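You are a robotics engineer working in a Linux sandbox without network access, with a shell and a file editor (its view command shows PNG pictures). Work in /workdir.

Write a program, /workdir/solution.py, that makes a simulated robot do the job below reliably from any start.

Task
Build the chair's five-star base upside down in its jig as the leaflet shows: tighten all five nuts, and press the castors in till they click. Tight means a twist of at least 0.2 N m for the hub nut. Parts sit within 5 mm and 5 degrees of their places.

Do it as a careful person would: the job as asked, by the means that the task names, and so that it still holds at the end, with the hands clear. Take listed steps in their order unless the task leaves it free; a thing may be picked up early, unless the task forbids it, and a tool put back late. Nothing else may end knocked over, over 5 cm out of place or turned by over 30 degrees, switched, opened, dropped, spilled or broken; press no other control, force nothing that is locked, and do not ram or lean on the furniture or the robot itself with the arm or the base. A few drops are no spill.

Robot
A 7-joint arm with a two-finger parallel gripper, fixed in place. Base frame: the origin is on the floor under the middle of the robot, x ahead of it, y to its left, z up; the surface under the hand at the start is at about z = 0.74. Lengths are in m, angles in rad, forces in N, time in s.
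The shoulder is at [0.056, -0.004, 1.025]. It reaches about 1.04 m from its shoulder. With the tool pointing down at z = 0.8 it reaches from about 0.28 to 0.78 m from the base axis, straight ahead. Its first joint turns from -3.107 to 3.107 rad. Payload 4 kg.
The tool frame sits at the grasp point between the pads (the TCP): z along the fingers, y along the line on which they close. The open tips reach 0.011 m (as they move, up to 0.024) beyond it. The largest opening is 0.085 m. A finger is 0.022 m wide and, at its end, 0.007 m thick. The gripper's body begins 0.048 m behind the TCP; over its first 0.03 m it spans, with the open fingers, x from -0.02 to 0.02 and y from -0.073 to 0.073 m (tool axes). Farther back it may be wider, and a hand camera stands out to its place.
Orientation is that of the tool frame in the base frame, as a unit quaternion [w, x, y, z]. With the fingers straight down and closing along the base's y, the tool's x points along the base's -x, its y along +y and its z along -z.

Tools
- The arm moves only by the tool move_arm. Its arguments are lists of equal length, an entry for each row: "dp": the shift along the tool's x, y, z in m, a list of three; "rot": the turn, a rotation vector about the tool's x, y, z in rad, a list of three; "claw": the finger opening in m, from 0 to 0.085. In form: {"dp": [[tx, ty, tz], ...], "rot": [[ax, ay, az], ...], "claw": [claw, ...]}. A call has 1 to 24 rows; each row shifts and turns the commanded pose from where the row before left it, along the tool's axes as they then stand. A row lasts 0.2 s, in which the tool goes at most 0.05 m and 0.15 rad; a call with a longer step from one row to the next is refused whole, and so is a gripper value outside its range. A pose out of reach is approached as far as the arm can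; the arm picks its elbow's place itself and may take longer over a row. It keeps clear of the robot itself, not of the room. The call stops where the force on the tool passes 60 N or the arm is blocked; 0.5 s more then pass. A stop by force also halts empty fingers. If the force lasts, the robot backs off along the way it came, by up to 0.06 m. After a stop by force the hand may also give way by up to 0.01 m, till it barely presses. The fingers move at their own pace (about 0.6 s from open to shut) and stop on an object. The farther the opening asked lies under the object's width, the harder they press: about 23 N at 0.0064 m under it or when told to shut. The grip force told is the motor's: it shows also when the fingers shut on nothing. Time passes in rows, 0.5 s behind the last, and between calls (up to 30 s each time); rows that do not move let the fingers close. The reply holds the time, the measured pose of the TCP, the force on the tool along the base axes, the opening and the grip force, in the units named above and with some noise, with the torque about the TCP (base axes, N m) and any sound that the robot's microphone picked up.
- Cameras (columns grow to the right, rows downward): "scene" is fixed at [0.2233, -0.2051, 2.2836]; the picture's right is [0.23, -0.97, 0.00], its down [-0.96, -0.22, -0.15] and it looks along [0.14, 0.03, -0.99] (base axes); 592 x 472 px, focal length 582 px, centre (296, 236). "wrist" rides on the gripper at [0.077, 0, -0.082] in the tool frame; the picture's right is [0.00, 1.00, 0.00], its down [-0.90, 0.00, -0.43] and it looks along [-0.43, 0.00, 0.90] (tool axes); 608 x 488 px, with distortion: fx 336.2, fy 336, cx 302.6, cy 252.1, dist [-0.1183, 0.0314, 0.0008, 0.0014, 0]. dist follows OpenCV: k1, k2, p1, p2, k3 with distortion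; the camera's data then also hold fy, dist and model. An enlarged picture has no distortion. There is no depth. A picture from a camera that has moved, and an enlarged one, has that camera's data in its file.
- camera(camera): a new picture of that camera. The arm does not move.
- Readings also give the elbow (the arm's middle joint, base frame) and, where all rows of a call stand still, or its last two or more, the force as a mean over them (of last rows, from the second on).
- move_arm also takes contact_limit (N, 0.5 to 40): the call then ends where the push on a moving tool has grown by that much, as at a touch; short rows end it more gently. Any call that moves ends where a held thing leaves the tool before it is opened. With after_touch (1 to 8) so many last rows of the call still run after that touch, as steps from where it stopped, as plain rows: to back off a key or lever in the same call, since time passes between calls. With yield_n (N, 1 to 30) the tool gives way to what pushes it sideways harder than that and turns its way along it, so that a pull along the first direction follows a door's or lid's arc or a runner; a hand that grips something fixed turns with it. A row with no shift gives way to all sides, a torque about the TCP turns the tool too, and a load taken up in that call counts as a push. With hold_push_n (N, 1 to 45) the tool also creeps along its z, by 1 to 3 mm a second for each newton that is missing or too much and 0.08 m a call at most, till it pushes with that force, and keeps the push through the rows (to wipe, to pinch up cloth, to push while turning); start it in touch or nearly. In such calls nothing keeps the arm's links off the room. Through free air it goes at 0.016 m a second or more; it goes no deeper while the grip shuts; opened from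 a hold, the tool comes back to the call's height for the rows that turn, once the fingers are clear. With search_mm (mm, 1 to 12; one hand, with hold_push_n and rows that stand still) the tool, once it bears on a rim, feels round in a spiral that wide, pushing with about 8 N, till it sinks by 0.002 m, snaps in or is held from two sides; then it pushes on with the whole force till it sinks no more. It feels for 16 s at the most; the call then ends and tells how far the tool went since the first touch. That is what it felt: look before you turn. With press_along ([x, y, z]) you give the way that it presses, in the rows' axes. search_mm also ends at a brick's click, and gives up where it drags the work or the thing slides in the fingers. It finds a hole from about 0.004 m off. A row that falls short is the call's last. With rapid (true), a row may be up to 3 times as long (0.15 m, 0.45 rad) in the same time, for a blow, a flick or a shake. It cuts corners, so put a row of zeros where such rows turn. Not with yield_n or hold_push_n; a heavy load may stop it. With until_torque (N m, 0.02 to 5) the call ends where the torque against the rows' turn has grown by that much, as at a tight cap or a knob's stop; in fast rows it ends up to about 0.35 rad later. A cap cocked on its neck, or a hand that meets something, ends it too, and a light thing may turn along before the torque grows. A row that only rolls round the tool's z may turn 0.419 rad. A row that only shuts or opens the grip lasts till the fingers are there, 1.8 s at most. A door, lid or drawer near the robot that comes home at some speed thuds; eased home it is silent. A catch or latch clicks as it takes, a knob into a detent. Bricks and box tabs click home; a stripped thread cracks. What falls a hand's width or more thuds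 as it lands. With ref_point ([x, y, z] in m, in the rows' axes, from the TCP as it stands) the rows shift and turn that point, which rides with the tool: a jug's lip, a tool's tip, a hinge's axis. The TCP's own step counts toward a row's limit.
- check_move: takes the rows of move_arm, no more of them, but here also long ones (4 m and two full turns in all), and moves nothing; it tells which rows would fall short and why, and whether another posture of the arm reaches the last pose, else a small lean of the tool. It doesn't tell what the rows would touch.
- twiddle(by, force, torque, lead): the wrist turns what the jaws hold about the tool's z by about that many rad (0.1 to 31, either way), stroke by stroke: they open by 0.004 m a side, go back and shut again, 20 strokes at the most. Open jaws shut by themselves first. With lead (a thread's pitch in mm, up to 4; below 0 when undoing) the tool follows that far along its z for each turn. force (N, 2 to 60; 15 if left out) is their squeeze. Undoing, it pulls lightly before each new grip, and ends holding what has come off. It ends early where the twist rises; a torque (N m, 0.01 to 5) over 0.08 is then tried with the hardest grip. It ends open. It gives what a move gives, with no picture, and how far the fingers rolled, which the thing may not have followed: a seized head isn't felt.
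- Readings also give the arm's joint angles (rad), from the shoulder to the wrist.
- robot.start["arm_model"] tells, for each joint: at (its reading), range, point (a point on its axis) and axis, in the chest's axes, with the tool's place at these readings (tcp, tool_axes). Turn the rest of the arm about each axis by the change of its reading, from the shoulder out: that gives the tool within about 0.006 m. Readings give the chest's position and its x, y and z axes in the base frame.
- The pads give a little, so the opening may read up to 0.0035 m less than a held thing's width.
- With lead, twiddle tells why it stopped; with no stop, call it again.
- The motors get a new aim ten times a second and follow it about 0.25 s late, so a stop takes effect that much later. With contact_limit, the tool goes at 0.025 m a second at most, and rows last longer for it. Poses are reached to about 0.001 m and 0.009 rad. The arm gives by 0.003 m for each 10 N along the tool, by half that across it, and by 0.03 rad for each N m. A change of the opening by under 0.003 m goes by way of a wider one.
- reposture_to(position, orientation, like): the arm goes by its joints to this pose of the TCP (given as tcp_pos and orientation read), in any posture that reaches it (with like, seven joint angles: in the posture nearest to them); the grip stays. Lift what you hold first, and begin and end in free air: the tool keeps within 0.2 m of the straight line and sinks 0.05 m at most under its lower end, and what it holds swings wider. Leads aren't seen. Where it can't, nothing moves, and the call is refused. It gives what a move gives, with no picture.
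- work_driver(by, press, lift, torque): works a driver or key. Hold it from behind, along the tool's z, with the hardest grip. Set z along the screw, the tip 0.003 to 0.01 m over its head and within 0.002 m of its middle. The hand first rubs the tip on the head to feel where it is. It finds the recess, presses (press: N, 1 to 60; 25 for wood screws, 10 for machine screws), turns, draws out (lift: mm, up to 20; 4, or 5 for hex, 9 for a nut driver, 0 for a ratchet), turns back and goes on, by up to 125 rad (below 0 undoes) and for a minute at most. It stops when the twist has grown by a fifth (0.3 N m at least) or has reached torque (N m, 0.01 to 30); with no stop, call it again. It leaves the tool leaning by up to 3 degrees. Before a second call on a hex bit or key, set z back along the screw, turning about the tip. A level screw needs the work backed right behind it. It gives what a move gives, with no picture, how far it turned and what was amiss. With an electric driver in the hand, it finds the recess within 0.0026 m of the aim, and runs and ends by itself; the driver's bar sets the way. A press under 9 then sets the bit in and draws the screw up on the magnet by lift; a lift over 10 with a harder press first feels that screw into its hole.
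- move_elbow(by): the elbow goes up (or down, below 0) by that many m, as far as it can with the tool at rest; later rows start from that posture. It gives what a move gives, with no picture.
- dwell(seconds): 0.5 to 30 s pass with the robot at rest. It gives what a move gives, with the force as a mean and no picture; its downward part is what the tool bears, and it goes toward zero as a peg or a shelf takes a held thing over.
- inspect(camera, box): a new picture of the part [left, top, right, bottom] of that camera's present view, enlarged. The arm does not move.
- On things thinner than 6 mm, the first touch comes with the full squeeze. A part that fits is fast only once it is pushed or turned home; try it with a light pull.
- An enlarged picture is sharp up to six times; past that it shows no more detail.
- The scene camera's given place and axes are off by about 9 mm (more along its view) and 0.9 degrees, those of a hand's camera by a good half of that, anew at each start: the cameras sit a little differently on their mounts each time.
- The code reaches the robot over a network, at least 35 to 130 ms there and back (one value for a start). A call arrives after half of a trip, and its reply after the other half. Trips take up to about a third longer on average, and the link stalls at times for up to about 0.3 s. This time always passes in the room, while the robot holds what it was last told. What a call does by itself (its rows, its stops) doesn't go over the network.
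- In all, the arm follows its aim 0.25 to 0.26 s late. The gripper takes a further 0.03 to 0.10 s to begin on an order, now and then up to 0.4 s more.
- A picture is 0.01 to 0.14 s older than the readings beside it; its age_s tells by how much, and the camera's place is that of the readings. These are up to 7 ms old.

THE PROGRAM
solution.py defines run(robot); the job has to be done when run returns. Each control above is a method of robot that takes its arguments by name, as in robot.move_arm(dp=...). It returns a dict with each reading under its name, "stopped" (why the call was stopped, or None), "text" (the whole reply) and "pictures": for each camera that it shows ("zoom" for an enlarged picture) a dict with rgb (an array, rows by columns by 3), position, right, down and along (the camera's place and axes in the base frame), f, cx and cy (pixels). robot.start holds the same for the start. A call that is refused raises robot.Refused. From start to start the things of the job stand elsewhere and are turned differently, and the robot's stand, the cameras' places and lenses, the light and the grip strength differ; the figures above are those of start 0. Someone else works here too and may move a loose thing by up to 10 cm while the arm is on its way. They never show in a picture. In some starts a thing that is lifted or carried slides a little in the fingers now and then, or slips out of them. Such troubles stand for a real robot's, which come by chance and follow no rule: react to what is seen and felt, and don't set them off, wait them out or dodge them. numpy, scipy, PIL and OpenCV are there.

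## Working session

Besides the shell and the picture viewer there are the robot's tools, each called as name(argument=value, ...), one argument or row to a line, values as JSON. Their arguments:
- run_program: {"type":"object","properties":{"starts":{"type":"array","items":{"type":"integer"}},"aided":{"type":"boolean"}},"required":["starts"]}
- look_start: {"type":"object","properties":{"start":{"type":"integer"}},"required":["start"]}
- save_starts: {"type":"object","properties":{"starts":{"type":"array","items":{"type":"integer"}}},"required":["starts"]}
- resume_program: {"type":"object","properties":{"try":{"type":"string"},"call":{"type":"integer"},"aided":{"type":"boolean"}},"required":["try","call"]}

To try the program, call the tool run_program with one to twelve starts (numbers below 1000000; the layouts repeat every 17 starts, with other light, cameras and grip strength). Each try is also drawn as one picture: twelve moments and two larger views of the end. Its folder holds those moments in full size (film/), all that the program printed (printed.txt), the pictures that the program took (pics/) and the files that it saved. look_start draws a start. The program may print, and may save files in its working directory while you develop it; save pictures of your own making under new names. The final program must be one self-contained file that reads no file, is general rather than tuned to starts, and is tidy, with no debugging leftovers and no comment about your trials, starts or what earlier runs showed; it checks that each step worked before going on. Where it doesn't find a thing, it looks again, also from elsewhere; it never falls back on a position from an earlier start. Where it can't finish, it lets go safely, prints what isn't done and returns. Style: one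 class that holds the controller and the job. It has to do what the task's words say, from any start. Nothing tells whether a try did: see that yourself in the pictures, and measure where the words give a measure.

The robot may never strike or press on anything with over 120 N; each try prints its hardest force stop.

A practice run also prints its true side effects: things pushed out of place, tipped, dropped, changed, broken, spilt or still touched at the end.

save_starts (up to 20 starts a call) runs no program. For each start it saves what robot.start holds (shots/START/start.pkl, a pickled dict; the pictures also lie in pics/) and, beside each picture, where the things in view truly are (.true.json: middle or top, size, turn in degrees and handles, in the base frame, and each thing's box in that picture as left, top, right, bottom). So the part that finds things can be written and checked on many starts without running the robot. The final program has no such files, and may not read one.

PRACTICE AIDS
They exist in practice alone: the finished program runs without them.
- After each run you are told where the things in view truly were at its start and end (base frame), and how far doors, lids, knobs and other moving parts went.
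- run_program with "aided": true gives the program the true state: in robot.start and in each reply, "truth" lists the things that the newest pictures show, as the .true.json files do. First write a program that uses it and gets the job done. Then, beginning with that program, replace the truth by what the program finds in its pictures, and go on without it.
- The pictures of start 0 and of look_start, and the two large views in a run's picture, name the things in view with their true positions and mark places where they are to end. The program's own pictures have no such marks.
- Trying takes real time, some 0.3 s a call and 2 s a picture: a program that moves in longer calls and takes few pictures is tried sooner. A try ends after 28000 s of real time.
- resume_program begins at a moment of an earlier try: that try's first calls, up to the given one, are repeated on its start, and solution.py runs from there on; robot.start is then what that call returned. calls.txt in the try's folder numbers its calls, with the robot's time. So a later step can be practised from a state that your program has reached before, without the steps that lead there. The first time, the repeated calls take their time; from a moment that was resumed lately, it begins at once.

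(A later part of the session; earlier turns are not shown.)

```bash
cd /workdir && cat src/e_find.py
```

```text
    # Finding

    def viewpoint(self, point, distance, heading, lean):
        """Tool pose from which the point shows at that distance, in the middle of the picture above the fingers."""
        attitude = hand_pose((0, 0, 0), heading, lean)
        return pose(point - placed(attitude @ self.camera_in_tool, distance * np.array([0, -0.24, 0.97]))) @ attitude

    def look_at(self, point, distance, turn=0.0, lean=0.2):
        """A view of the point, turned so far from its bearing; the hand leans in or out as the arm needs."""
        bearing = polar(point)[0]
        wanted = self.viewpoint(point, distance, bearing + turn, lean)
        swings = sorted(np.linspace(-0.7, 0.7, 15), key=abs)
        tools = [pose(point, swing * spin(bearing)[:3, 1]) @ pose(-point) @ wanted for swing in swings]
        tool = next((tool for tool in tools if in_reach(tool)), wanted)
        self.travel(raised(tool, max(0.0, self.safe_heights(tool[None])[0] - tool[2, 3])))
        return self.picture()

    def survey(self):
        """Views of the whole work place, from other places each time."""
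        shift, turn = ((0.0, -1.57), (-0.15, 1.57), (0.2, -1.2))[self.surveys % 3]
        self.surveys += 1
        bearings = np.linspace(-1.05, 0.95, 5) + shift
        if polar(self.tool[:3, 3])[0] > 0:
            bearings = bearings[::-1]
        return [self.look_at(around(bearing, 0.54, self.table), 0.49, turn) for bearing in bearings]

    @staticmethod
    def tints(view):
        """Red and blue against green, which shadows and exposure leave alone."""
        logs = np.log(cv2.GaussianBlur(view.image, (0, 0), 1.0) + 8)
        return logs[..., ::2] - logs[..., 1:2]

    def silhouette(self, view, model, frame):
        mask = np.zeros(view.image.shape[:2], np.uint8)
        for body in model.bodies:
            points = placed(inv(self.eye(view)) @ frame, body.edges[:, 0])
            points = points[points[:, 2] > 0.01]
            if len(points):
                cv2.fillConvexPoly(mask, cv2.convexHull(self.pixels(view, points).round().astype(np.int32)), 1)
        return cv2.dilate(mask, np.ones((5, 5), np.uint8)) > 0

    def evidence(self, view, colour):
        """Where a view shows the colour with no known thing to account for it, and where it shows another colour."""
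        red, blue = np.moveaxis(self.tints(view) - self.table_tint, 2, 0)
        table = (abs(red) < 0.13) & (abs(blue) < 0.05)
        shows = {"table": table, "any": ~table,
                 "grey": (red > 0.14) & (red < 0.5) & (blue > -0.12) | (blue > 0.25),
                 "wood": (red > 0.2) & (red - blue < 0.75) & (blue < -0.11),
                 "orange": red - blue > 0.75}[colour]
        free = ~self.silhouette(view, view.hand, view.tool)
        unknown = shows & free
        for thing in self.things():
            if thing.sure and (colour == thing.kind.colour or "any" in (colour, thing.kind.colour)):
                unknown &= ~self.silhouette(view, thing.kind.model, thing.frame)
        return unknown.astype(np.float32), (free & ~shows).astype(np.float32)

    def chart(self, views, colour, level):
        """Map of the work place at a height over the table: its cells, and how much of each shows the colour."""
        grid = np.stack(np.meshgrid(*(np.arange(*ends, CELL) for ends in AREA.T), self.table + level, indexing="ij"), -1)
        found, seen = np.zeros((2,) + grid.shape[:2], np.float32)
        for view in views:
            spots = self.project(view, grid[:, :, 0]).astype(np.float32)
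            free = ~self.silhouette(view, view.hand, view.tool)
            found += cv2.remap(self.evidence(view, colour)[0], spots, None, cv2.INTER_LINEAR)
            seen += cv2.remap(free.astype(np.float32), spots, None, cv2.INTER_LINEAR)
        return grid[:, :, 0], found / np.maximum(seen, 0.5)

    def inland(self, points):
        """How far points lie within the edge of the work table."""
        return -(points[..., :2] @ self.desk[:, :2].T + self.desk[:, 2]).max(-1)

    def peaks(self, grid, score, least):
        """Cells on the work table at which a map has a peak of at least that height, the highest first."""
        score = score + self.chance.uniform(0, 1e-4, score.shape)
        cells = map(tuple, np.argwhere((score > least) & (score == ndimage.maximum_filter(score, 11))))
        return sorted((cell for cell in cells if self.inland(grid[cell]) > 0), key=lambda cell: -score[cell])

    @staticmethod
    def footprint(kind, frame):
        """The thing seen from above, as a square of cells about the frame's parent origin."""
        half = int(kind.size / CELL) + 6
        mask = np.zeros((2 * half + 1,) * 2, np.uint8)
        for body in kind.model.bodies:
            cells = (placed(frame, body.corners)[:, 1::-1] / CELL + half) * 16
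            cv2.fillConvexPoly(mask, cv2.convexHull(cells.round().astype(np.int32)), 1, shift=4)
        return mask

    def outlines_found(self, kind, views):
        """Upright poses at which the kind's outline is filled with its colour and has little of it round about."""
        grid, colour = self.chart(views, kind.colour, kind.level)
        centred, turn = pose(-kind.middle * (1, 1, 0)), 2 * np.pi / kind.fold / kind.turns
        angles = np.linspace(0, turn, int(turn * kind.size / 0.008) + 1, endpoint=False)
        best, which = np.zeros(colour.shape, np.float32), np.zeros(colour.shape)
        for angle in angles:
            mask = self.footprint(kind, spin(angle) @ centred)
            rim = cv2.dilate(mask, np.ones((7, 7), np.uint8)) - mask
            score = cv2.filter2D(colour, -1, mask / mask.sum() - rim / rim.sum(), borderType=cv2.BORDER_CONSTANT)
            which[score > best] = angle
            best = np.maximum(best, score)
        return [pose((*grid[cell][:2], self.table), which[cell] * UP) @ centred
                for cell in self.peaks(grid, best, 0.3)[:2 * kind.count + 3]]

    def recognise(self, kind, guess, views, spread):
        """Pose and support of a thing that lies as guessed but for a small shift and turn on the table."""
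        return self.measure(kind.model, guess, views, (spread, spread, 0, 0, 0, kind.twist),
                            pose(placed(guess, kind.middle)))

    def spot(self, kind, views, spread=0.01):
        """The things of a kind that lie upright on the table in these views."""
        fits, found = [], []
        for guess in self.outlines_found(kind, views):
            centre = pose(placed(guess, kind.middle))
            fits += [self.recognise(kind, centre @ turn @ inv(centre) @ guess, views, spread) for turn in spins(kind.turns)]
        for frame, support in sorted(fits, key=lambda fit: -fit[1]):
            if support > kind.support and all(gap(other.kind.model, placed(inv(other.frame) @ frame, kind.skin)) > -0.003
                                              for other in found + self.loose):
                found.append(thing_of(kind, frame))
        return found[:kind.count]

    def spot_castors(self, rack, views):
        """The castors that stand in the holes of the rack, leaning a little as their wheels pull them."""
        found = []
        for hole in RACK_HOLES:
            foot = rack.frame @ pose((hole, 0, RACK_TOP - 0.0205))
            frame, support = max((self.recognise(self.castor, foot @ turn @ pose(turn=(0, 0.05, 0)), views, 0.003)
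                                  for turn in spins(12)), key=lambda fit: fit[1])
            if support > self.castor.support:
                found.append(thing_of(self.castor, frame))
        return found

    def take_stock(self):
        """Finds the fixtures and the parts; of each kind the farthest is to be taken first."""
        views = self.find_jig()
        self.fixed.append(thing_of(self.fittings, self.fixed[0].frame))
        self.fixed += self.spot(self.leaflet, views, 0.03)
        for more in range(3):
            racks = self.spot(self.rack, self.survey() if more else views, 0.015)
            if racks:
                self.fixed += racks
                self.loose += self.spot_castors(racks[0], views + [self.look_at(middle_of(racks[0]), 0.35, -1.57, 0.0)])
                break
        for kind in self.kinds[:-1]:
            self.loose += self.spot(kind, views)
        self.loose.sort(key=lambda thing: -polar(middle_of(thing))[1])

    def find_jig(self):
        """Finds the table and the jig. Returns the views of the work place."""
        self.set_claw(OPEN)
        for _ in range(3):
            views = self.survey()
            tints = np.vstack([self.tints(view)[20:280:4, 150:450:4].reshape(-1, 2) for view in views[1:-1]])
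            counts, *bins = np.histogram2d(*tints.T, bins=50, range=[(-1, 1)] * 2)
            common = np.unravel_index(ndimage.gaussian_filter(counts, 1).argmax(), counts.shape)
            common = np.array([bins[0][common[0]], bins[1][common[1]]]) + 0.02
            self.table_tint = np.median(tints[norm(tints - common, axis=1) < 0.1], axis=0)
            grid, colour = self.chart(views, "table", 0.0)
            patches = ndimage.label(ndimage.binary_opening(colour > 0.3, iterations=2))[0]
            self.desk = ConvexHull(grid[patches == np.argmax(np.bincount(patches.ravel())[1:]) + 1, :2]).equations
            guesses = self.outlines_found(self.jig, views)
            if guesses and self.calibrate(guesses[0], views):
                return views
        raise RuntimeError("the jig was not found")

    def calibrate(self, frame, views):
        """Measures the jig and, from views of it all round, how the camera really sits on the hand."""
        stations = [(0.34, 0.0, 0.4), (0.2, -2.4, 0.0), (0.17, -1.2, 0.3), (0.3, 0.6, -0.25), (0.17, 1.6, 0.0),
                    (0.26, 2.6, 0.1)]
        close = [self.look_at(placed(frame, (0, 0, 0.012)), *station) for station in stations]
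        spread = np.array([0.012, 0.012, 0.004, 0.03] + [0.008] * 3 + [0.015] * 3)
        for these, scale in ((views, 1.0), (views + close[:1], 0.7), (close, 0.7), (close, 0.4), (close, 0.3)):
            def change(values):
                return frame @ pose(values[:3], values[3] * UP), self.correction @ pose(values[4:7], values[7:])

            values, support = self.align(self.jig.model, these, change, spread * scale)
            frame, self.correction = change(values)
        if support < 0.45:
            self.correction = np.eye(4)
            return False
        self.table, self.fixed = frame[2, 3], [thing_of(self.jig, frame)]
        return True

    # Finding again what has fallen or been moved

    def strangers(self, kind, views, near):
        """Places where the kind's colour shows with no known thing to account for it, the likeliest first."""
        grid, colour = self.chart(views, kind.colour, kind.level)
        colour = ndimage.grey_opening(colour, 2) * (self.inland(grid) > 0.003)
        blur = 0.4 * kind.size / CELL
        full = ndimage.gaussian_filter(self.footprint(kind, pose(-kind.middle)).astype(float), blur).max()
        share = ndimage.gaussian_filter(colour, blur) / full
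        cells = self.peaks(grid, share, 0.15)
        return [grid[cell] for cell in sorted(cells, key=lambda cell: norm(grid[cell] - near) - min(share[cell], 0.6))]

    def shapes_found(self, kind, views, point):
        """Poses near the point, resting on what is there, in which the thing fills what shows of its colour.

        Many poses climb at random; the best few of each attitude are returned.
        """
        count, cloud = 400, self.chance.permutation(kind.skin)[:150] - kind.middle
        ground = self.relief([thing for thing in self.things() if thing.sure], 0.0)
        clues = []
        for view in views:
            found, other = self.evidence(view, kind.colour)
            ring = self.project(view, point + prism(circle(kind.size + 0.04), -0.03, 0.07)).astype(np.int32)
            near = cv2.fillConvexPoly(np.zeros_like(found), cv2.convexHull(ring), 1)
            marks = self.chance.permutation(np.argwhere(ndimage.grey_opening(found * near, 3)))[:30, ::-1]
            reach = 0.2 * kind.size * view.focal[0] / norm(point - self.eye(view)[:3, 3])
            clues.append((view, cv2.GaussianBlur(found - other, (0, 0), reach / 5), marks, reach))

        def rate(turns, spots):
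            points = cloud @ np.swapaxes(turns.as_matrix(), 1, 2) + spots[:, None]
            drops = (points[..., 2] - height_at(ground, points)).min(1)[:, None] * UP
            score = -3 * (spots - drops)[:, 2]
            for view, picture, marks, reach in clues:
                pixels = self.project(view, points - drops[:, None]).astype(np.float32)
                score += cv2.remap(picture, pixels, None, cv2.INTER_LINEAR).mean(1) / len(views)
                misses = np.square(pixels[:, :60, None] - marks.astype(np.float32)).sum(3).min(1)
                score += (1 / (1 + misses / reach ** 2)).sum(1) / 30 / len(views)
            return score, spots - drops

        turns = Rotation.from_rotvec(self.chance.uniform(0, 2 * np.pi, (count, 1)) * UP) * Rotation.from_rotvec(
            [kind.attitudes[k % len(kind.attitudes)][0] for k in range(count)])
        scores, spots = rate(turns, point + self.chance.uniform(-0.03, 0.03, (count, 3)))
        for scale in np.geomspace(1.0, 0.06, 60):
            twists = scale * self.chance.normal(0, (0.25, 0.25, 0.5), (count, 3)) * self.chance.uniform(0, 1, (count, 1))
            tried = Rotation.from_rotvec(twists) * turns
            gains, moved = rate(tried, spots + scale * self.chance.normal(0, 0.012, (count, 3)))
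            better = gains > scores
            turns[better], spots[better], scores[better] = tried[better], moved[better], gains[better]
        groups = [[] for _ in kind.attitudes]
        for k in np.argsort(-scores):
            frame = pose(spots[k], turns[k].as_rotvec()) @ pose(-kind.middle)
            group = groups[attitude_of(kind, frame)]
            if len(group) < 3 and all(misfit(kind, frame, other) > 0.25 * kind.size for other in group):
                group.append(frame)
        return [frame for group in groups for frame in group]

    def identify(self, kind, views, point, hints=()):
        """The pose, in any attitude, that these views bear out best for a thing near the point, and its support."""
        arms = np.sqrt(np.square(kind.skin - kind.middle) @ (1 - np.eye(3))).max(0)
        spread = np.r_[[0.006] * 3, np.minimum(0.008 / arms, 0.3)]
        cover = [thing for thing in self.things() if thing.sure and thing.kind is not self.jig]

        def fit(guess, scale):
            frame, support = self.measure(kind.model, guess, views, spread * scale, guess @ pose(kind.middle), cover)
            return frame, support * (placed(frame, kind.model.corners)[:, 2].min() > self.table - 0.004)

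        fits = [fit(guess, 1.0) for guess in [*hints, *self.shapes_found(kind, views, point)]]
        fits = sorted(fits, key=lambda one: -one[1])[:4]
        return max(fits + [fit(frame, scale) for (frame, _), scale in product(fits, (1.0, 0.4))], key=lambda one: one[1])

    def locate(self, kind, point, hints):
        """Looks closely, from four sides, for a thing near the point. Returns it, or None."""
        for _ in range(2):
            stations = [(1.57, -0.3), (0.0, -0.2), (0.0, 0.65), (-1.57, -0.3)][::1 if self.joints[6] > 0 else -1]
            views = [self.look_at(point, 0.19 + 1.2 * kind.size, turn, lean) for turn, lean in stations]
            frame, support = self.identify(kind, views, point, hints)
            self.note("locate", kind, frame, pose(point), support)
            thing = thing_of(kind, frame)
            if support < 0.8 * kind.support or self.inland(middle_of(thing)) < 0:
                return None
            if support > kind.support and norm(middle_of(thing) - point) < 0.05:
                return thing
            point, hints = middle_of(thing), [frame]
        return None

    def leads(self, kind, last):
        """Places at which to look closely for a missing thing: round where it was last, then anywhere."""
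        near = self.tool[:3, 3] if last is None else middle_of(last)
        if last:
            below = np.r_[near[:2], self.table + kind.level]
            turns = (1.57, -1.57)[::1 if self.joints[6] > 0 else -1]
            yield from self.strangers(kind, [self.look_at(below, 0.4, turn, 0.0) for turn in turns], near)[:2]
            yield np.r_[near[:2], height_at(self.relief(self.built, 0.01), near) + kind.level]
        for _ in range(2):
            yield from self.strangers(kind, self.survey(), near)[:2]

    def seek(self, kind, last):
        """Finds a missing thing, given what was last known of it, if anything, and puts it first in line."""
        self.set_claw(OPEN)
        hints = [seat for _, seat in self.open_seats(kind)] + ([last.frame] if last else [])
        for point in self.leads(kind, last):
            thing = self.locate(kind, point, [hint for hint in hints if norm(placed(hint, kind.middle) - point) < 0.07])
            if thing:
                self.forget(last)
                self.take_in(thing)
                return
        self.forget(last)
        raise RuntimeError(f"a missing {kind.name} was not found")
```

```bash
cd /workdir && cat src/f_hand.py
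```

```text
    # Planning grasps

    def site(self, thing):
        """What the hand must keep off as it moves this thing, and the points of the hand that might touch."""
        kind, others = thing.kind, self.things(but=thing)
        fingers = finger_solids(kind.opening, fingertip(kind.width))
        site = SimpleNamespace(tight=self.relief(others, 0.0), roomy=self.relief(others, 0.003),
                               open=skin(fingers, 0.004), shut=skin(finger_solids(kind.width + 0.004), 0.004))
        site.whole = np.vstack([site.open, self.hand_body])
        site.outline = site.whole[ConvexHull(site.whole).vertices]
        return site

    def crowding(self, site, tool):
        """Cost of how near the hand comes to other things, there and as it draws back; infinite where it touches one."""
        if headroom(site.tight, tool, site.open) < 0.001 or headroom(site.roomy, tool, self.hand_body) < 0.005:
            return np.inf
        if headroom(site.tight, tool, site.shut) < 0.0 or headroom(site.roomy, tool @ BACK, site.whole) < 0.002:
            return np.inf
        return 0.0 if headroom(site.roomy, tool, site.open) > 0.001 else 0.3

    def lowest(self, site, tools):
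        """Height over the table of the hand's lowest point, for an array of tool poses."""
        return (tools[:, 2, :3] @ site.outline.T).min(1) + tools[:, 2, 3] - self.table

    def grasps(self, thing, site):
        """Ways to take a thing, easiest first; its grip is what it has once it has squared up to the pads."""
        kind, ways = thing.kind, []
        styles = np.array(list(product(np.linspace(-1.2, 1.2, 41), (1.0, 0.7, 0.35), (0.0, 0.005, -0.005))))
        local = np.array([hand_pose((0, 0, 0), 0.0, lean) @ pose((shift, 0, bite * kind.bite - fingertip(kind.width)))
                          for lean, bite, shift in styles])
        slight = 0.25 * (1 - styles[:, 1]) + 60 * abs(styles[:, 2])
        for (point, line, cost), sign in product(kind.holds, (1, -1)):
            across = sign * thing.frame[:3, :3] @ line
            if abs(across[2]) > 0.6:
                continue
            heading, slope = np.arctan2(-across[0], across[1]), np.arcsin(across[2])
            square = pose(placed(thing.frame, point), heading * UP) @ pose(turn=(slope, 0, 0))
            grips = inv(square @ local) @ thing.frame
            for side in np.unique(np.linspace(-1, 1, 9) * kind.side):
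                tools = square @ pose(turn=(side, 0, 0)) @ local
                costs = cost + strain(tools) + slight + side ** 2 + self.chance.uniform(0, self.daring, len(tools))
                ways += [SimpleNamespace(cost=costs[k], tool=tools[k], grip=grips[k], pinch=point)
                         for k in np.nonzero(np.isfinite(costs) & (self.lowest(site, tools) > 0.0022))[0]]
        return sorted(ways, key=lambda way: way.cost)

    @staticmethod
    def fumbling(thing, site, way):
        """Cost of how near the hand comes to the thing itself before it grips; infinite where it would push it."""
        model, into = thing.kind.model, inv(way.grip)
        near = inv(thing.frame) @ way.tool
        least = min(gap(model, placed(into @ pose(back * BACK[:3, 3]) @ inv(into) @ near, site.whole)) for back in (0, 0.5))
        if least < 0.0005 or gap(model, placed(into, site.shut)) < 0.0:
            return np.inf
        return (100 * max(0.0, 0.003 - least)) ** 2

    def landing(self, grip, site, goals, limit):
        """Cost and number of the easiest goal for a thing in this grip, and how far over it the hand must let go."""
        tools = goals.frames @ inv(grip)
        level = np.nonzero(abs(tools[:, 2, 1]) < 0.12)[0]
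        tools = tools[level]
        lifts = np.maximum(0.0, 0.0022 - self.lowest(site, tools))
        tools[:, 2, 3] += lifts
        costs = np.where(lifts < 0.012, goals.costs[level] + strain(tools) + 30 * lifts, np.inf)
        best = limit, None, 0.0
        for k in np.argsort(costs)[:8]:
            if costs[k] < best[0]:
                best = min(best, (costs[k] + self.crowding(site, tools[k]), level[k], lifts[k]), key=lambda one: one[0])
        return best

    def plan(self, thing, site, goals):
        """The easiest grasp that leaves room for the hand where the thing lies and at one of the goals, or None."""
        kind, best, chosen, tried = thing.kind, np.inf, None, set()
        for way in self.grasps(thing, site) if len(goals.frames) else []:
            if way.cost + goals.costs.min() >= best:
                break
            if way.grip.tobytes() in tried or goals.aimed and placed(way.grip, kind.pins[0])[0] < kind.front:
                continue
            cost = way.cost + self.crowding(site, way.tool)
            if cost < best:
                more, k, lift = self.landing(way.grip, site, goals, best - cost)
                if k is None:
                    tried.add(way.grip.tobytes())
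                elif (cost := cost + more + self.fumbling(thing, site, way)) < best:
                    best, chosen = cost, way
                    way.thing, way.place, way.goal = thing, goals.places[k], raised(goals.frames[k], lift)
        return chosen

    @staticmethod
    def goals_of(entries, aimed):
        """Goals from their seat numbers, poses and costs. For an aimed move the camera has to see the thing's pins."""
        places, frames, costs = zip(*entries) if entries else ((), (), ())
        return SimpleNamespace(places=places, frames=np.array(frames), costs=np.array(costs), aimed=aimed)

    def rests(self, thing, site, attitudes):
        """Goals on the roomiest parts of the table for a thing in these attitudes, or tilted so as to fall into them."""
        kind, entries = thing.kind, []
        room = ndimage.distance_transform_edt(site.tight < self.table + 0.001) * FINE
        spots = np.array([around(bearing, distance, self.table)
                          for bearing, distance in product(np.arange(-1.3, 1.3, 0.04), np.arange(0.34, 0.68, 0.02))])
        merits = np.minimum(np.minimum(height_at(room, spots), self.inland(spots)), kind.size + 0.06)
        merits -= 0.06 * norm(spots - middle_of(thing), axis=1)
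        for _ in range(4):
            spot, merit = spots[merits.argmax()], merits.max()
            merits[norm(spots - spot, axis=1) < 0.08] = -1.0
            for number in attitudes:
                turn, slack = kind.attitudes[number]
                tips = np.unique(slack * np.vstack([np.eye(3)[:2], -np.eye(3)[:2], np.zeros(3)]), axis=0)
                for tip, heading in product(tips, spins(12)):
                    frame = pose(spot) @ heading @ pose(turn=tip) @ pose(turn=turn) @ pose(-kind.middle)
                    frame = raised(frame, self.table - placed(frame, kind.model.corners)[:, 2].min())
                    points = placed(frame, kind.skin)
                    if min(height_at(room, points).min(), self.inland(points).min()) > 0.015:
                        entries += [(None, frame @ same, 0.5 * number + 0.3 * norm(tip) + 5 * (0.2 - merit))
                                    for same in spins(kind.fold)]
        return self.goals_of(entries, aimed=False)

    def onward(self, thing, site):
        """A plan that brings a thing to a seat, else a castor into a socket any way round, else into a handier attitude."""
        kind, seats = thing.kind, self.open_seats(thing.kind)
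        if thing.place is not None:
            return self.plan(thing, site, self.goals_of([(thing.place, dict(seats)[thing.place], 0.0)], aimed=False))
        plan = self.plan(thing, site, self.goals_of(
            [(place, seat @ turn, 0.5 * k) for k, (place, seat) in enumerate(seats) for turn in spins(kind.fold)], True))
        if not plan and kind is self.castor:
            plan = self.plan(thing, site, self.goals_of(
                [(place, seat @ turn, 0.0) for (place, seat), turn in product(seats, spins(16))
                 if polar(seat[:3, 3])[1] < 0.68], aimed=True))
        return plan or self.plan(thing, site, self.rests(thing, site, range(attitude_of(kind, thing.frame))))

    def next_move(self, thing):
        """A plan that takes a thing onward, or else to a place on the table from which one does; or None."""
        site = self.site(thing)
        plan = self.onward(thing, site)
        if plan or thing.place is not None:
            return plan
        goals = self.rests(thing, site, [attitude_of(thing.kind, thing.frame)])
        for _ in range(6):
            plan = self.plan(thing, site, goals)
            if not plan or self.onward(thing_of(thing.kind, plan.goal), site):
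                break
            turned = norm((goals.frames - plan.goal)[:, :3, :3], axis=(1, 2))
            goals.costs += np.maximum(0.0, 1.2 - turned) * 2
        return plan

    # Handling

    def approach(self, plan):
        """Goes in front of the thing and measures it from close by. Tells whether the plan still holds."""
        thing, kind = plan.thing, plan.thing.kind
        self.set_claw(kind.opening)
        self.travel(self.backed_off(plan, 0.075))
        frame, support = self.recognise(kind, thing.frame, [self.picture()], 0.008)
        self.note("pick", kind, frame, thing.frame, support)
        if support < 0.85 * kind.support:
            self.forget(thing)
            self.loose.insert(0, thing_of(kind, thing.frame, sure=False))
            raise RuntimeError(f"the {kind.name} is no longer where it was seen")
        before, plan.tool, thing.frame = plan.tool, frame @ inv(thing.frame) @ plan.tool, frame
        return norm((plan.tool - before)[:3, 3]) < 0.003 and norm(rotation(inv(before) @ plan.tool)) < 0.15

    @staticmethod
    def backed_off(plan, distance):
        """The grasp's tool pose, drawn back between the faces that the pads will hold."""
        return pose(-distance * (plan.thing.frame @ inv(plan.grip))[:3, 2]) @ plan.tool

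    def grasp(self, plan):
        """Takes hold of the thing from just in front of it."""
        thing, kind, tool = plan.thing, plan.thing.kind, plan.tool
        thing.sure = False
        self.straight(self.backed_off(plan, 0.05))
        if self.creep(self.backed_off(plan, 0.001), 4, step=0.03):
            raise RuntimeError(f"the fingers met something on their way to the {kind.name}")
        self.settle(tool)
        self.set_claw(0.0)
        self.follow([], still=2)
        if abs(self.width - kind.width) > 0.005:
            raise RuntimeError(f"the fingers closed to {self.width:.3f} m and not on the {kind.name}")
        offset = (inv(self.tool) @ tool)[:3, 3] * (1, 0, 1)
        self.held = SimpleNamespace(kind=kind, grip=pose(offset) @ plan.grip, pinch=plan.pinch)
        self.forget(thing)

    def check_grip(self, view):
        """Measures how the held thing sits in the fingers, where it may have slid or swung."""
        held, kind = self.held, self.held.kind
        pivot = view.tool @ pose(placed(held.grip, held.pinch))
        turn = 0.04 if kind.fold == 1 else 0.08
        frame, support = self.measure(kind.model, view.tool @ held.grip, [view],
                                      (0.003, 0.001, 0.0006, 0.01, 0.04, turn), pivot)
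        needed = support + 0.1
        for swing, sink in ((0.0, 0.0), (-0.2, 0.0), (0.2, 0.0), (0.0, 0.014)):
            guess = raised(pivot @ pose(turn=(0, swing, 0)) @ inv(pivot) @ view.tool @ held.grip, -sink)
            wide = self.measure(kind.model, guess, [view], (0.012, 0.0015, 0.01, 0.03, 0.13, turn), pivot)
            if wide[1] > needed:
                (frame, support), needed = wide, wide[1]
        self.note("grip", kind, inv(view.tool) @ frame, held.grip, support)
        if support < 0.5 * kind.support:
            raise RuntimeError(f"the {kind.name} can't be made out in the fingers")
        held.grip = inv(view.tool) @ frame

    def holding(self, frame):
        """Tool pose that brings the held thing to this pose."""
        return frame @ inv(self.held.grip)

    def let_go(self, opening):
        """Opens the fingers and draws them back clear."""
        self.held = None
        self.set_claw(opening)
        self.straight(within_reach(self.tool @ BACK), step=0.015)

    def set_down(self, frame):
        """Lowers the held thing to this pose on the table, or until it bears, and lets go."""
        self.travel(self.holding(raised(frame, 0.03)))
        if not self.creep(self.holding(raised(frame, 0.003)), 3):
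            self.settle(self.holding(raised(frame, 0.003)))
            self.creep(self.holding(frame), 3, step=0.001)
        self.let_go(self.part_with().kind.opening)

    def put_down(self):
        """Sets the held thing down wherever there is room for it."""
        thing = self.carried()
        site = self.site(thing)
        goals = self.rests(thing, site, range(len(thing.kind.attitudes)))
        _, k, lift = self.landing(self.held.grip, site, goals, np.inf) if len(goals.frames) else (None, None, 0.0)
        if k is None:
            self.creep(raised(self.tool, self.table - placed(thing.frame, thing.kind.model.corners)[:, 2].min()), 3)
            self.let_go(self.part_with().kind.opening)
        else:
            self.set_down(raised(goals.frames[k], lift))
```

```bash
cd /workdir && cat src/g_job.py; cat dev/build.py dev/off.py dev/r2.py dev/t10.py dev/t11.py
```

```text
    # The job

    def mounted(self, kind, place=0):
        return next((thing for thing in self.built if thing.kind is kind and thing.place == place), None)

    def seat(self, kind, place):
        """Where a part belongs, and the thing that it is fitted to. A nut's seat is the start of the thread."""
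        jig, hub = self.fixed[0], self.mounted(self.hub)
        if kind is self.hub:
            return raised(jig.frame, 0.012), jig
        if kind is self.plate:
            return raised(hub.frame, 0.04), hub
        if kind is self.castor:
            leg = self.mounted(self.leg, place)
            return leg.frame @ pose((LEG_LENGTH, 0, 0.0165)), leg
        stud = hub.frame @ spin(place * FIFTH) @ pose((STUD_CIRCLE, 0, 0))
        if kind is self.nut:
            return raised(stud, 0.046 + THREAD), hub
        way = placed(jig.frame @ spin(place * FIFTH), (STUD_CIRCLE + LEG_LENGTH, 0, 0)) - stud[:3, 3]
        return pose(stud[:3, 3] + 0.008 * UP, np.arctan2(way[1], way[0]) * UP), hub

    def open_seats(self, kind):
        """Numbers and poses of the seats still to be filled: crosswise for the nuts, else the farthest first."""
        seats = [(place, self.seat(kind, place)[0]) for place in (0, 2, 4, 1, 3)[:kind.count]
                 if not self.mounted(kind, place)]
        return seats if kind is self.nut else sorted(seats, key=lambda entry: -polar(entry[1][:3, 3])[1])

    def is_home(self, kind, frame, seat):
        """Whether a part at this pose sits down in its seat."""
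        seat = raised(seat, -THREAD) if kind is self.nut else seat
        seat = min((seat @ turn for turn in spins(kind.fold)), key=lambda one: norm(rotation(inv(one) @ frame)))
        rise = placed(frame - seat, kind.model.corners)[:, 2].max()
        turned = 0.0 if kind is self.nut else norm(rotation(inv(seat) @ frame))
        return norm(placed(frame - seat, kind.middle)) < 0.004 and rise < 0.0035 and turned < 0.07

    def count_as_built(self, kind, frame, place):
        seat = raised(self.seat(kind, place)[0], -THREAD * (kind is self.nut))
        self.built.append(thing_of(kind, pose((*frame[:2, 3], seat[2, 3]), yaw(frame) * UP), place))

    def take_in(self, thing):
        """Counts in a part that was found again. On its seat, a nut or castor still has to be made fast."""
        kind = thing.kind
        for place, seat in self.open_seats(kind):
            if kind in (self.nut, self.castor):
                if norm((thing.frame - seat)[:3, 3] * (1, 1, 0.4)) < 0.005 and tilt(thing.frame) < 0.2:
                    thing.place = place
            elif self.is_home(kind, thing.frame, seat):
                self.count_as_built(kind, thing.frame, place)
                return
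        self.loose.insert(0, thing)

    def refresh(self, base, views, cover=()):
        """Measures again a mounted thing that has some play in its seat."""
        if base.kind is not self.jig:
            frame, support = self.measure(base.kind.model, base.frame, views, (0.002, 0.002, 0, 0, 0, 0.015),
                                          pose(middle_of(base)), [*(one for one in self.built if one is not base), *cover])
            self.note("base", base.kind, frame, base.frame, support)
            if support > 0.6 * base.kind.support:
                base.frame = frame

    def fetch(self, kind):
        """Takes hold of the first part of this kind that the hand can do something with. Returns the plan."""
        for _ in range(4):
            plan = next(filter(None, (self.next_move(thing) for thing in self.loose if thing.kind is kind)), None)
            if plan is None:
                break
            if self.approach(plan):
                self.grasp(plan)
                return plan
        for thing in self.loose:
            thing.sure &= thing.kind is not kind
        raise RuntimeError(f"no {kind.name} lies where the hand can take it")

    def skirt_bore(self, seat):
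        """Carries a nut round the hub's bore, out of which it could not be fetched, if the way leads across it."""
        centre = self.mounted(self.hub).frame[:3, 3]
        here, there = (np.arctan2(*(frame[:3, 3] - centre)[1::-1]) for frame in (self.tool, seat))
        if abs(wrap(there - here)) > 1.7:
            halfway = centre + 0.11 * spin(here + wrap(there - here) / 2)[:3, 0]
            self.travel(self.holding(pose((halfway - seat[:3, 3]) * (1, 1, 0)) @ raised(seat, 0.025)))

    def lead_in(self, seat):
        """Lowers the held part into the mouth of its close fit in small steps. Tells whether it went in."""
        kind = self.held.kind
        above = self.holding(raised(seat, kind.entry + 0.002))
        self.straight(above, step=0.01)
        self.settle(above, placed(self.held.grip, kind.pins))
        free = self.weigh()
        for depth in np.linspace(-0.0005, 0.0045, 5):
            self.nudge(self.holding(raised(seat, kind.entry - depth)), still=5)
            self.note("lead", kind, self.tool @ self.held.grip, seat, self.force[2] - free)
            if self.force[2] - free > kind.feel:
                break
        if kind is self.leg:
            self.check_grip(self.picture())
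        return self.carried().frame[2, 3] < seat[2, 3] + kind.entry - 0.002

    def insert(self, place, goal):
        """Carries the held part over its seat, turned like the goal, aims by the camera and leads it in.

        Returns the pose at which it is to end.
        """
        kind = self.held.kind
        seat, base = self.seat(kind, place)
        turn = spin(yaw(goal) - yaw(seat))
        if kind is self.nut:
            self.skirt_bore(seat @ turn)
        self.travel(self.holding(raised(seat @ turn, kind.entry + 0.02)))
        site = self.site(self.carried())
        offsets = [(0, 0), (0, 0), (-1, 0), (1, 0), (0, 1), (0, -1), (-1, 1), (1, -1), (1, 1), (-1, -1), (-2, 0), (2, 0)]
        for offset in 0.0012 * np.array(offsets):
            view = self.picture()
            self.check_grip(view)
            self.refresh(base, [view], [self.carried()])
            seat = self.seat(kind, place)[0] @ turn
            if kind is self.nut:
                seat = seat @ spin(yaw(self.carried().frame) - yaw(seat))
            if not in_reach(self.holding(seat)) or headroom(site.tight, self.holding(seat), self.hand_body) < 0.003:
                break
            if self.lead_in(seat @ pose((*offset, 0))):
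                return seat
            self.straight(raised(self.tool, 0.02), step=0.01)
        raise RuntimeError(f"the {kind.name} did not go in")

    def lower(self, seat):
        """Lowers the held part until its seat bears it."""
        if self.creep(self.holding(raised(seat, 0.002)), 5) and self.carried().frame[2, 3] > seat[2, 3] + 0.005:
            raise RuntimeError(f"the {self.held.kind.name} stuck on its way down")
        self.nudge(self.holding(raised(seat, -0.0003)), still=3)
        self.note("low", self.held.kind, self.tool @ self.held.grip, seat, self.force[2])

    def click(self, seat):
        """Presses the held castor down in small steps until it snaps in. If nothing is heard, a light pull tries it."""
        self.heard, free = "", self.weigh(4)
        if self.carried().frame[2, 3] > seat[2, 3] + 0.007:
            self.creep(self.holding(raised(seat, 0.006)), 12, step=0.003)
        for _ in range(14):
            self.note("click", self.castor, self.tool @ self.held.grip, seat, self.force[2])
            if "snap" in self.heard or "click" in self.heard:
                return
            if self.force[2] - free > 17:
                break
            self.follow([raised(self.tool, -0.0012)], still=2)
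        while self.carried().frame[2, 3] < seat[2, 3] + 0.007:
            if self.follow([raised(self.tool, 0.0012)], still=3) or self.force[2] - free < -4:
                self.note("pull", self.castor, self.tool @ self.held.grip, seat, self.force[2])
                self.follow([raised(self.tool, -0.0012)], still=2)
                return
        raise RuntimeError("the castor did not click in")

    def tighten(self, thing):
        """Runs a nut that sits on its stud down the thread, and tightens it."""
        seat, rolled = self.seat(self.nut, thing.place)[0], 0.0
        start = np.clip(thing.frame[2, 3] - seat[2, 3], -THREAD, 0.0)
        for _ in range(5):
            height = max(start - rolled / (2 * np.pi) * PITCH_MM / 1000, -THREAD) + 0.003 + fingertip(self.nut.width)
            tool = hand_pose(raised(seat, height)[:3, 3], yaw(self.tool))
            if self.creep(tool, 5, step=0.01):
                raise RuntimeError("the fingers met something beside the nut")
            self.settle(tool)
            reply = self.read(self.robot.twiddle(by=min(31.0, 52 - rolled), lead=PITCH_MM, torque=TORQUE))
            self.claw = self.width
            rolled += reply["fingers rolled"]
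            self.note("twiddle", self.nut, self.tool, seat, (rolled, reply["stopped"]))
            if reply["stopped"] or rolled > 50:
                break
            self.set_claw(self.nut.opening)
        if "torque" not in (reply["stopped"] or ""):
            raise RuntimeError("the nut did not get tight")

    def review(self, thing):
        """Looks at a part from two sides after it was let go, and counts it as built if it is home."""
        kind = thing.kind
        seat, base = self.seat(kind, thing.place)
        guess = raised(thing.frame, seat[2, 3] - thing.frame[2, 3] - THREAD * (kind is self.nut))
        centre = placed(guess, kind.middle)
        turns = (1.5, -1.5)[::1 if self.joints[6] > 0 else -1]
        self.forget(thing)
        self.built.append(thing)
        try:
            views = [self.look_at((centre + guess[:3, 3]) / 2, 0.17 + kind.size, turn, -0.05) for turn in turns]
            self.refresh(base, views)
        finally:
            self.loose.insert(0, self.built.pop())
        frame, support = self.measure(kind.model, guess, views, (0.004, 0.004, 0.005, 0.06, 0.06, kind.twist),
                                      pose(centre), self.built)
        self.note("review", kind, frame, guess, support)
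        if support < 0.7 * kind.support or not self.is_home(kind, frame, self.seat(kind, thing.place)[0]):
            raise RuntimeError(f"the {kind.name} is not home")
        self.forget(thing)
        self.count_as_built(kind, frame, thing.place)

    def advance(self, kind):
        """Takes one part of this kind a step further: into view, into a handier pose, or home."""
        parts = [thing for thing in self.loose if thing.kind is kind]
        doubtful = [thing for thing in parts if not thing.sure]
        if doubtful or not parts:
            self.seek(kind, doubtful[0] if doubtful else None)
            return
        if kind is self.nut and parts[0].place is not None:
            thing = parts[0]
            self.set_claw(kind.opening)
            self.travel(hand_pose(middle_of(thing) + 0.06 * UP, polar(middle_of(thing))[0]))
            thing.sure = False
        else:
            thing = self.mount(self.fetch(kind))
        if thing:
            if kind is self.nut:
                self.tighten(thing)
            self.let_go(kind.opening)
            self.review(thing)

    def mount(self, plan):
        """Carries out a plan with the part in the hand. Returns the part, its fingers open, if it is now in its seat."""
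        kind, seat = plan.thing.kind, plan.goal
        if plan.thing.place is None:
            self.straight(within_reach(raised(self.tool, 0.03)), step=0.008)
            if plan.place is None:
                self.set_down(plan.goal)
                return None
            seat = self.insert(plan.place, plan.goal)
        else:
            self.straight(self.holding(raised(seat, self.carried().frame[2, 3] - seat[2, 3])))
        if kind is not self.castor:
            self.lower(seat)
        elif norm(rotation(inv(seat) @ self.seat(kind, plan.place)[0])) < 0.1:
            self.click(seat)
        else:
            self.creep(self.holding(raised(seat, 0.004)), 3, step=0.003)
            self.let_go(self.part_with().kind.opening)
            return None
        thing = self.part_with()
        thing.frame, thing.place = seat, plan.place
        self.set_claw(kind.opening)
        return thing

    def free_hand(self, kind):
        """After a failed step: sets down what is held, and takes the fingers clear."""
        if self.held:
            self.put_down()
        elif self.claw != OPEN:
            self.let_go(kind.opening if self.width > 0.005 else self.claw)

    def build(self, kind):
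        """Mounts all parts of a kind. Tells whether that was done."""
        stuck = False
        for _ in range(kind.count + 30):
            try:
                if stuck:
                    self.free_hand(kind)
                if not self.open_seats(kind):
                    return True
                stuck = False
                self.advance(kind)
            except RuntimeError as trouble:
                print(f"{kind.name}: {trouble}")
                stuck, self.daring = True, 0.15
        return False

    def work(self):
        self.take_stock()
        for kind in self.kinds:
            if not self.build(kind):
                break
        self.travel(raised(self.tool, 0.1))
import glob
def source(extra=''):
    parts=['a_head','c_class','d_move','b_see','e_find','f_hand','g_job']
    import os
    return ''.join(open(f'src/{p}.py').read() for p in parts if os.path.exists(f'src/{p}.py')).rstrip()+'\n'+extra
#MAIN
import sys
open('solution.py','w').write(source(''.join('\n\n'+open(f).read() for f in sys.argv[1:])))
"""offline harness: loads pieces of the program with a fake robot"""
import sys,glob,json,pickle,os,time
sys.path.insert(0,'dev')
from mont import mont
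import numpy as np,cv2
np.set_printoptions(precision=4,suppress=True,linewidth=200)
exec(open('dev/build.py').read().split('#MAIN')[0]);exec(compile(source(),'solution','exec'))
_s=pickle.load(open('shots/0/start.pkl','rb'))
class Fake:
    start=_s
    def camera(s,camera): return {'pictures':{'wrist':s.d}}
def draw(b,v,items,cover=(),zoom=1):
    im=cv2.resize(np.ascontiguousarray(v.rgb[:,:,::-1]),None,fx=zoom,fy=zoom,interpolation=cv2.INTER_CUBIC)
    for k,(m,T) in enumerate(items):
        e=b.outline(m,T,v,cover)
        for u in b.project(v,placed(T,e[:,0])): cv2.circle(im,tuple((((u+.5)*zoom-.5)*16).round().astype(int)),12,[(0,0,255),(255,0,255),(0,255,255),(255,0,0)][k%4],-1,cv2.LINE_AA,4)
    return im
def crop(b,v,items,p,r=70,zoom=2):
    u=((b.project(v,np.array(p))+.5)*zoom).astype(int);im=np.pad(draw(b,v,items,zoom=zoom),((r*zoom,)*2,(r*zoom,)*2,(0,0)))
    u=np.clip(u,0,np.array(im.shape[1::-1])-2*r*zoom)
    return np.ascontiguousarray(im[u[1]:u[1]+2*r*zoom,u[0]:u[0]+2*r*zoom])
def show(T): return np.r_[T[:3,3],tilt(T),yaw(T)]
class Views:
    def __init__(s,b,fs,log): s.b,s.fs,s.log,s.c=b,fs,log,{}
    def __len__(s): return len(s.log)
    def __getitem__(s,i):
        if isinstance(i,slice): return [s[k] for k in range(*i.indices(len(s)))]
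        if i not in s.c:
            b=s.b;f=s.fs[i];d=json.load(open(f));d['rgb']=cv2.imread(f[:-4]+'png')[:,:,::-1].copy();b.robot.d=d;b.tool,b.width=s.log[i];v=b.picture();v.rgb=d['rgb'];s.c[i]=v
        return s.c[i]
def restore(b,l):
    K={k.name:k for k in (b.jig,b.fittings,b.rack,b.leaflet)+b.kinds}
    return [thing_of(K[t[0]],t[1],*t[2:]) for t in l]
def replay(run):
    st=pickle.load(open(f'runs/{run}/state.pkl','rb'));b=ChairBase(Fake());b.correction=st['cal'];b.table_tint=st['tint'];b.table=st['jig'][2,3];b.camera_in_tool=st['cam']
    b.note=lambda *a:None
    b.fixed=restore(b,st['fixed']) if 'fixed' in st else [thing_of(b.jig,st['jig']),thing_of(b.fittings,st['jig'])]
    fs=[f for f in sorted(glob.glob(f'runs/{run}/pics/*.json'),key=lambda f:int(os.path.basename(f).split('_')[0])) if '/000_' not in f and 'true' not in f and 'scene' not in f]
    V=Views(b,fs,st['log'])
    if isinstance(st['desk'],tuple):
        f=b.fixed;b.fixed=[];grid,colour=b.chart(V[:5],"table",0.0);b.fixed=f
        patches = ndimage.label(ndimage.binary_opening(colour > 0.3, iterations=2))[0]
        b.desk = ConvexHull(grid[patches == np.argmax(np.bincount(patches.ravel())[1:]) + 1, :2]).equations
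    else: b.desk=st['desk']
    return b,V,st
import pickle, zlib
_LOG=open('log.txt','w')
def _log(*a):
    print(*a,file=_LOG);_LOG.flush()
def _note(self,tag,kind,a,b,val):
    d=inv(b)@a if tag!='grip' else a@inv(b)
    if tag=='grip':
        t=(placed(a,kind.pins[0] if kind.fold==1 else (0,0,0))-placed(b,kind.pins[0] if kind.fold==1 else (0,0,0)))
    else: t=a[:3,3]-b[:3,3]
    _log(f"{self.robot.t:7.1f} #{self.robot.n} {tag:7s} {kind.name:6s} d {np.round(t*1000,1)} r {np.round(rotation(d),3)} {np.round(float(val),2) if not isinstance(val,tuple) else val} w {self.width:.4f}")
    self.log.append(dict(tag=tag,kind=kind.name,a=a,b=b,pic=len(self.pics)-1))
ChairBase.note=_note
class _Count:
    def __init__(s,r): s.r=r;s.n=0;s.t=0;s.Refused=r.Refused;s.start=r.start;s.truth=None;s.drop=None;s.b=None
    def __getattr__(s,k):
        f=getattr(s.r,k)
        def g(**kw):
            s.n+=1;dropped=False
            if k=='move_arm' and s.drop is not None and s.b.held and s.b.carrying:
                n=len(kw['dp'])
                if s.drop<n:
                    m=min(n,s.drop+2)
                    kw=dict(dp=kw['dp'][:m],rot=kw['rot'][:m],claw=[c if i<s.drop else min(.085,s.b.held.kind.width+.012) for i,c in enumerate(kw['claw'][:m])]);s.drop=None;dropped=True
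                else: s.drop-=n
            r=f(**kw);s.t=r.get('t',s.t);s.truth=r.get('truth')
            if dropped: r=dict(r,stopped='the held thing left the tool (injected)')
            if r.get('heard') or (r.get('stopped') and k!='twiddle'): _log(f"{s.t:7.1f} #{s.n}   {k}: heard {r.get('heard')} stopped {r.get('stopped')} F {r.get('force')} at {r.get('tcp_pos')} q {r.get('joint angles')}")
            return r
        return g
def _setup(robot):
    np.set_printoptions(precision=4,suppress=True,linewidth=200)
    b=ChairBase(_Count(robot));b.robot.b=b;b.log=[];b.pics=[];b.truths=[];b.events=[];b.carrying=False;pic=b.picture
    def picture():
        v=pic();b.pics.append((b.tool,b.width,b.robot.n));b.truths.append(b.robot.truth);return v
    b.picture=picture
    stock=b.take_stock
    def take_stock(kinds,views):
        stock(kinds,views)
        for k in kinds:
            if any(t.kind is k for t in b.loose) or b.missing(k): _log('   ',k.name,b.missing(k),[(*placed(t.frame,k.middle)[:2].round(3).tolist(),round(float(yaw(t.frame)),2),round(float(t.support),2)) for t in b.loose if t.kind is k])
    b.take_stock=take_stock
    trav=b.travel
    def travel(target):
        b.carrying=True
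        try: trav(target)
        finally: b.carrying=False
    b.travel=travel
    return b
def _things(l): return [(t.kind.name,t.frame.copy(),getattr(t,'place',None)) for t in l]
def _save(b):
    pickle.dump(dict(log=[p[:2] for p in b.pics],calls=[p[2] for p in b.pics],notes=b.log,cal=b.correction,jig=b.built[0].frame if b.built else None,tint=b.table_tint,cam=b.camera_in_tool,desk=b.desk,truths=b.truths,events=b.events),open('state.pkl','wb'))
def _hash(robot): return zlib.crc32(robot.start['pictures']['wrist']['rgb'].tobytes())
exec(open('dev/off.py').read())
F={}
for n in sys.argv[1:]:
    run=f'020_start{n}';b,V,st=replay(run);views=V[:5];t=time.time()
    g=np.stack(np.meshgrid(np.arange(0,1.3,.005),np.arange(-1,1,.005),indexing='ij'),-1);i=g[b.inland(g)>0]
    print(run,'desk',i.min(0),i.max(0))
    for kind,sp in ((b.leaflet,.03),(b.rack,.015)):
        f=b.spot(kind,views,sp);b.fixed+=f;print('  ',kind.name,[(show(x.frame),round(float(b.recognise(kind,x.frame,views,.002)[1]),2)) for x in f],round(time.time()-t))
    if b.fixed[-1].kind is b.rack: b.loose+=b.spot_castors(b.fixed[-1],views)
    for kind in b.kinds[:-1]: b.loose+=b.spot(kind,views)
    print('  ',[sum(x.kind is k for x in b.loose) for k in b.kinds],[round(float(yaw(x.frame)),2) for x in b.loose if x.kind in(b.castor,b.leg)],round(time.time()-t))
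    pickle.dump([(x.kind.name,x.frame) for x in b.fixed],open(f'dev/fixed_{run}.pkl','wb'))
exec(open('dev/off.py').read())
ims=[]
for n in (1,4,6,9):
    run=f'020_start{n}';b,V,st=replay(run);views=V[:5]
    b.fixed+=b.spot(b.leaflet,views,.03)
    for lev in (.015,.029):
        b.rack.level=lev
        G=b.outlines_found(b.rack,views);print(n,lev,[show(g) for g in G[:2]])
        for g in G[:1]:
            F,s=b.measure(b.rack.model,g,views,(.04,.012,0,0,0,.04),g);print('    ',show(F),s)
    grid,col=b.chart(views,'wood',.029);ims.append(cv2.cvtColor((col[:200,:330]*255).astype(np.uint8),cv2.COLOR_GRAY2BGR))
    ims[-1]=cv2.resize(ims[-1],None,fx=1.8,fy=1.8)
    i=min(range(5),key=lambda i:norm(V[i].tool[:2,3]-(.31,-.45)));ims.append(V[i].rgb[:,:,::-1].copy())
cv2.imwrite('dev/v.png',mont(ims,4,.75))
```

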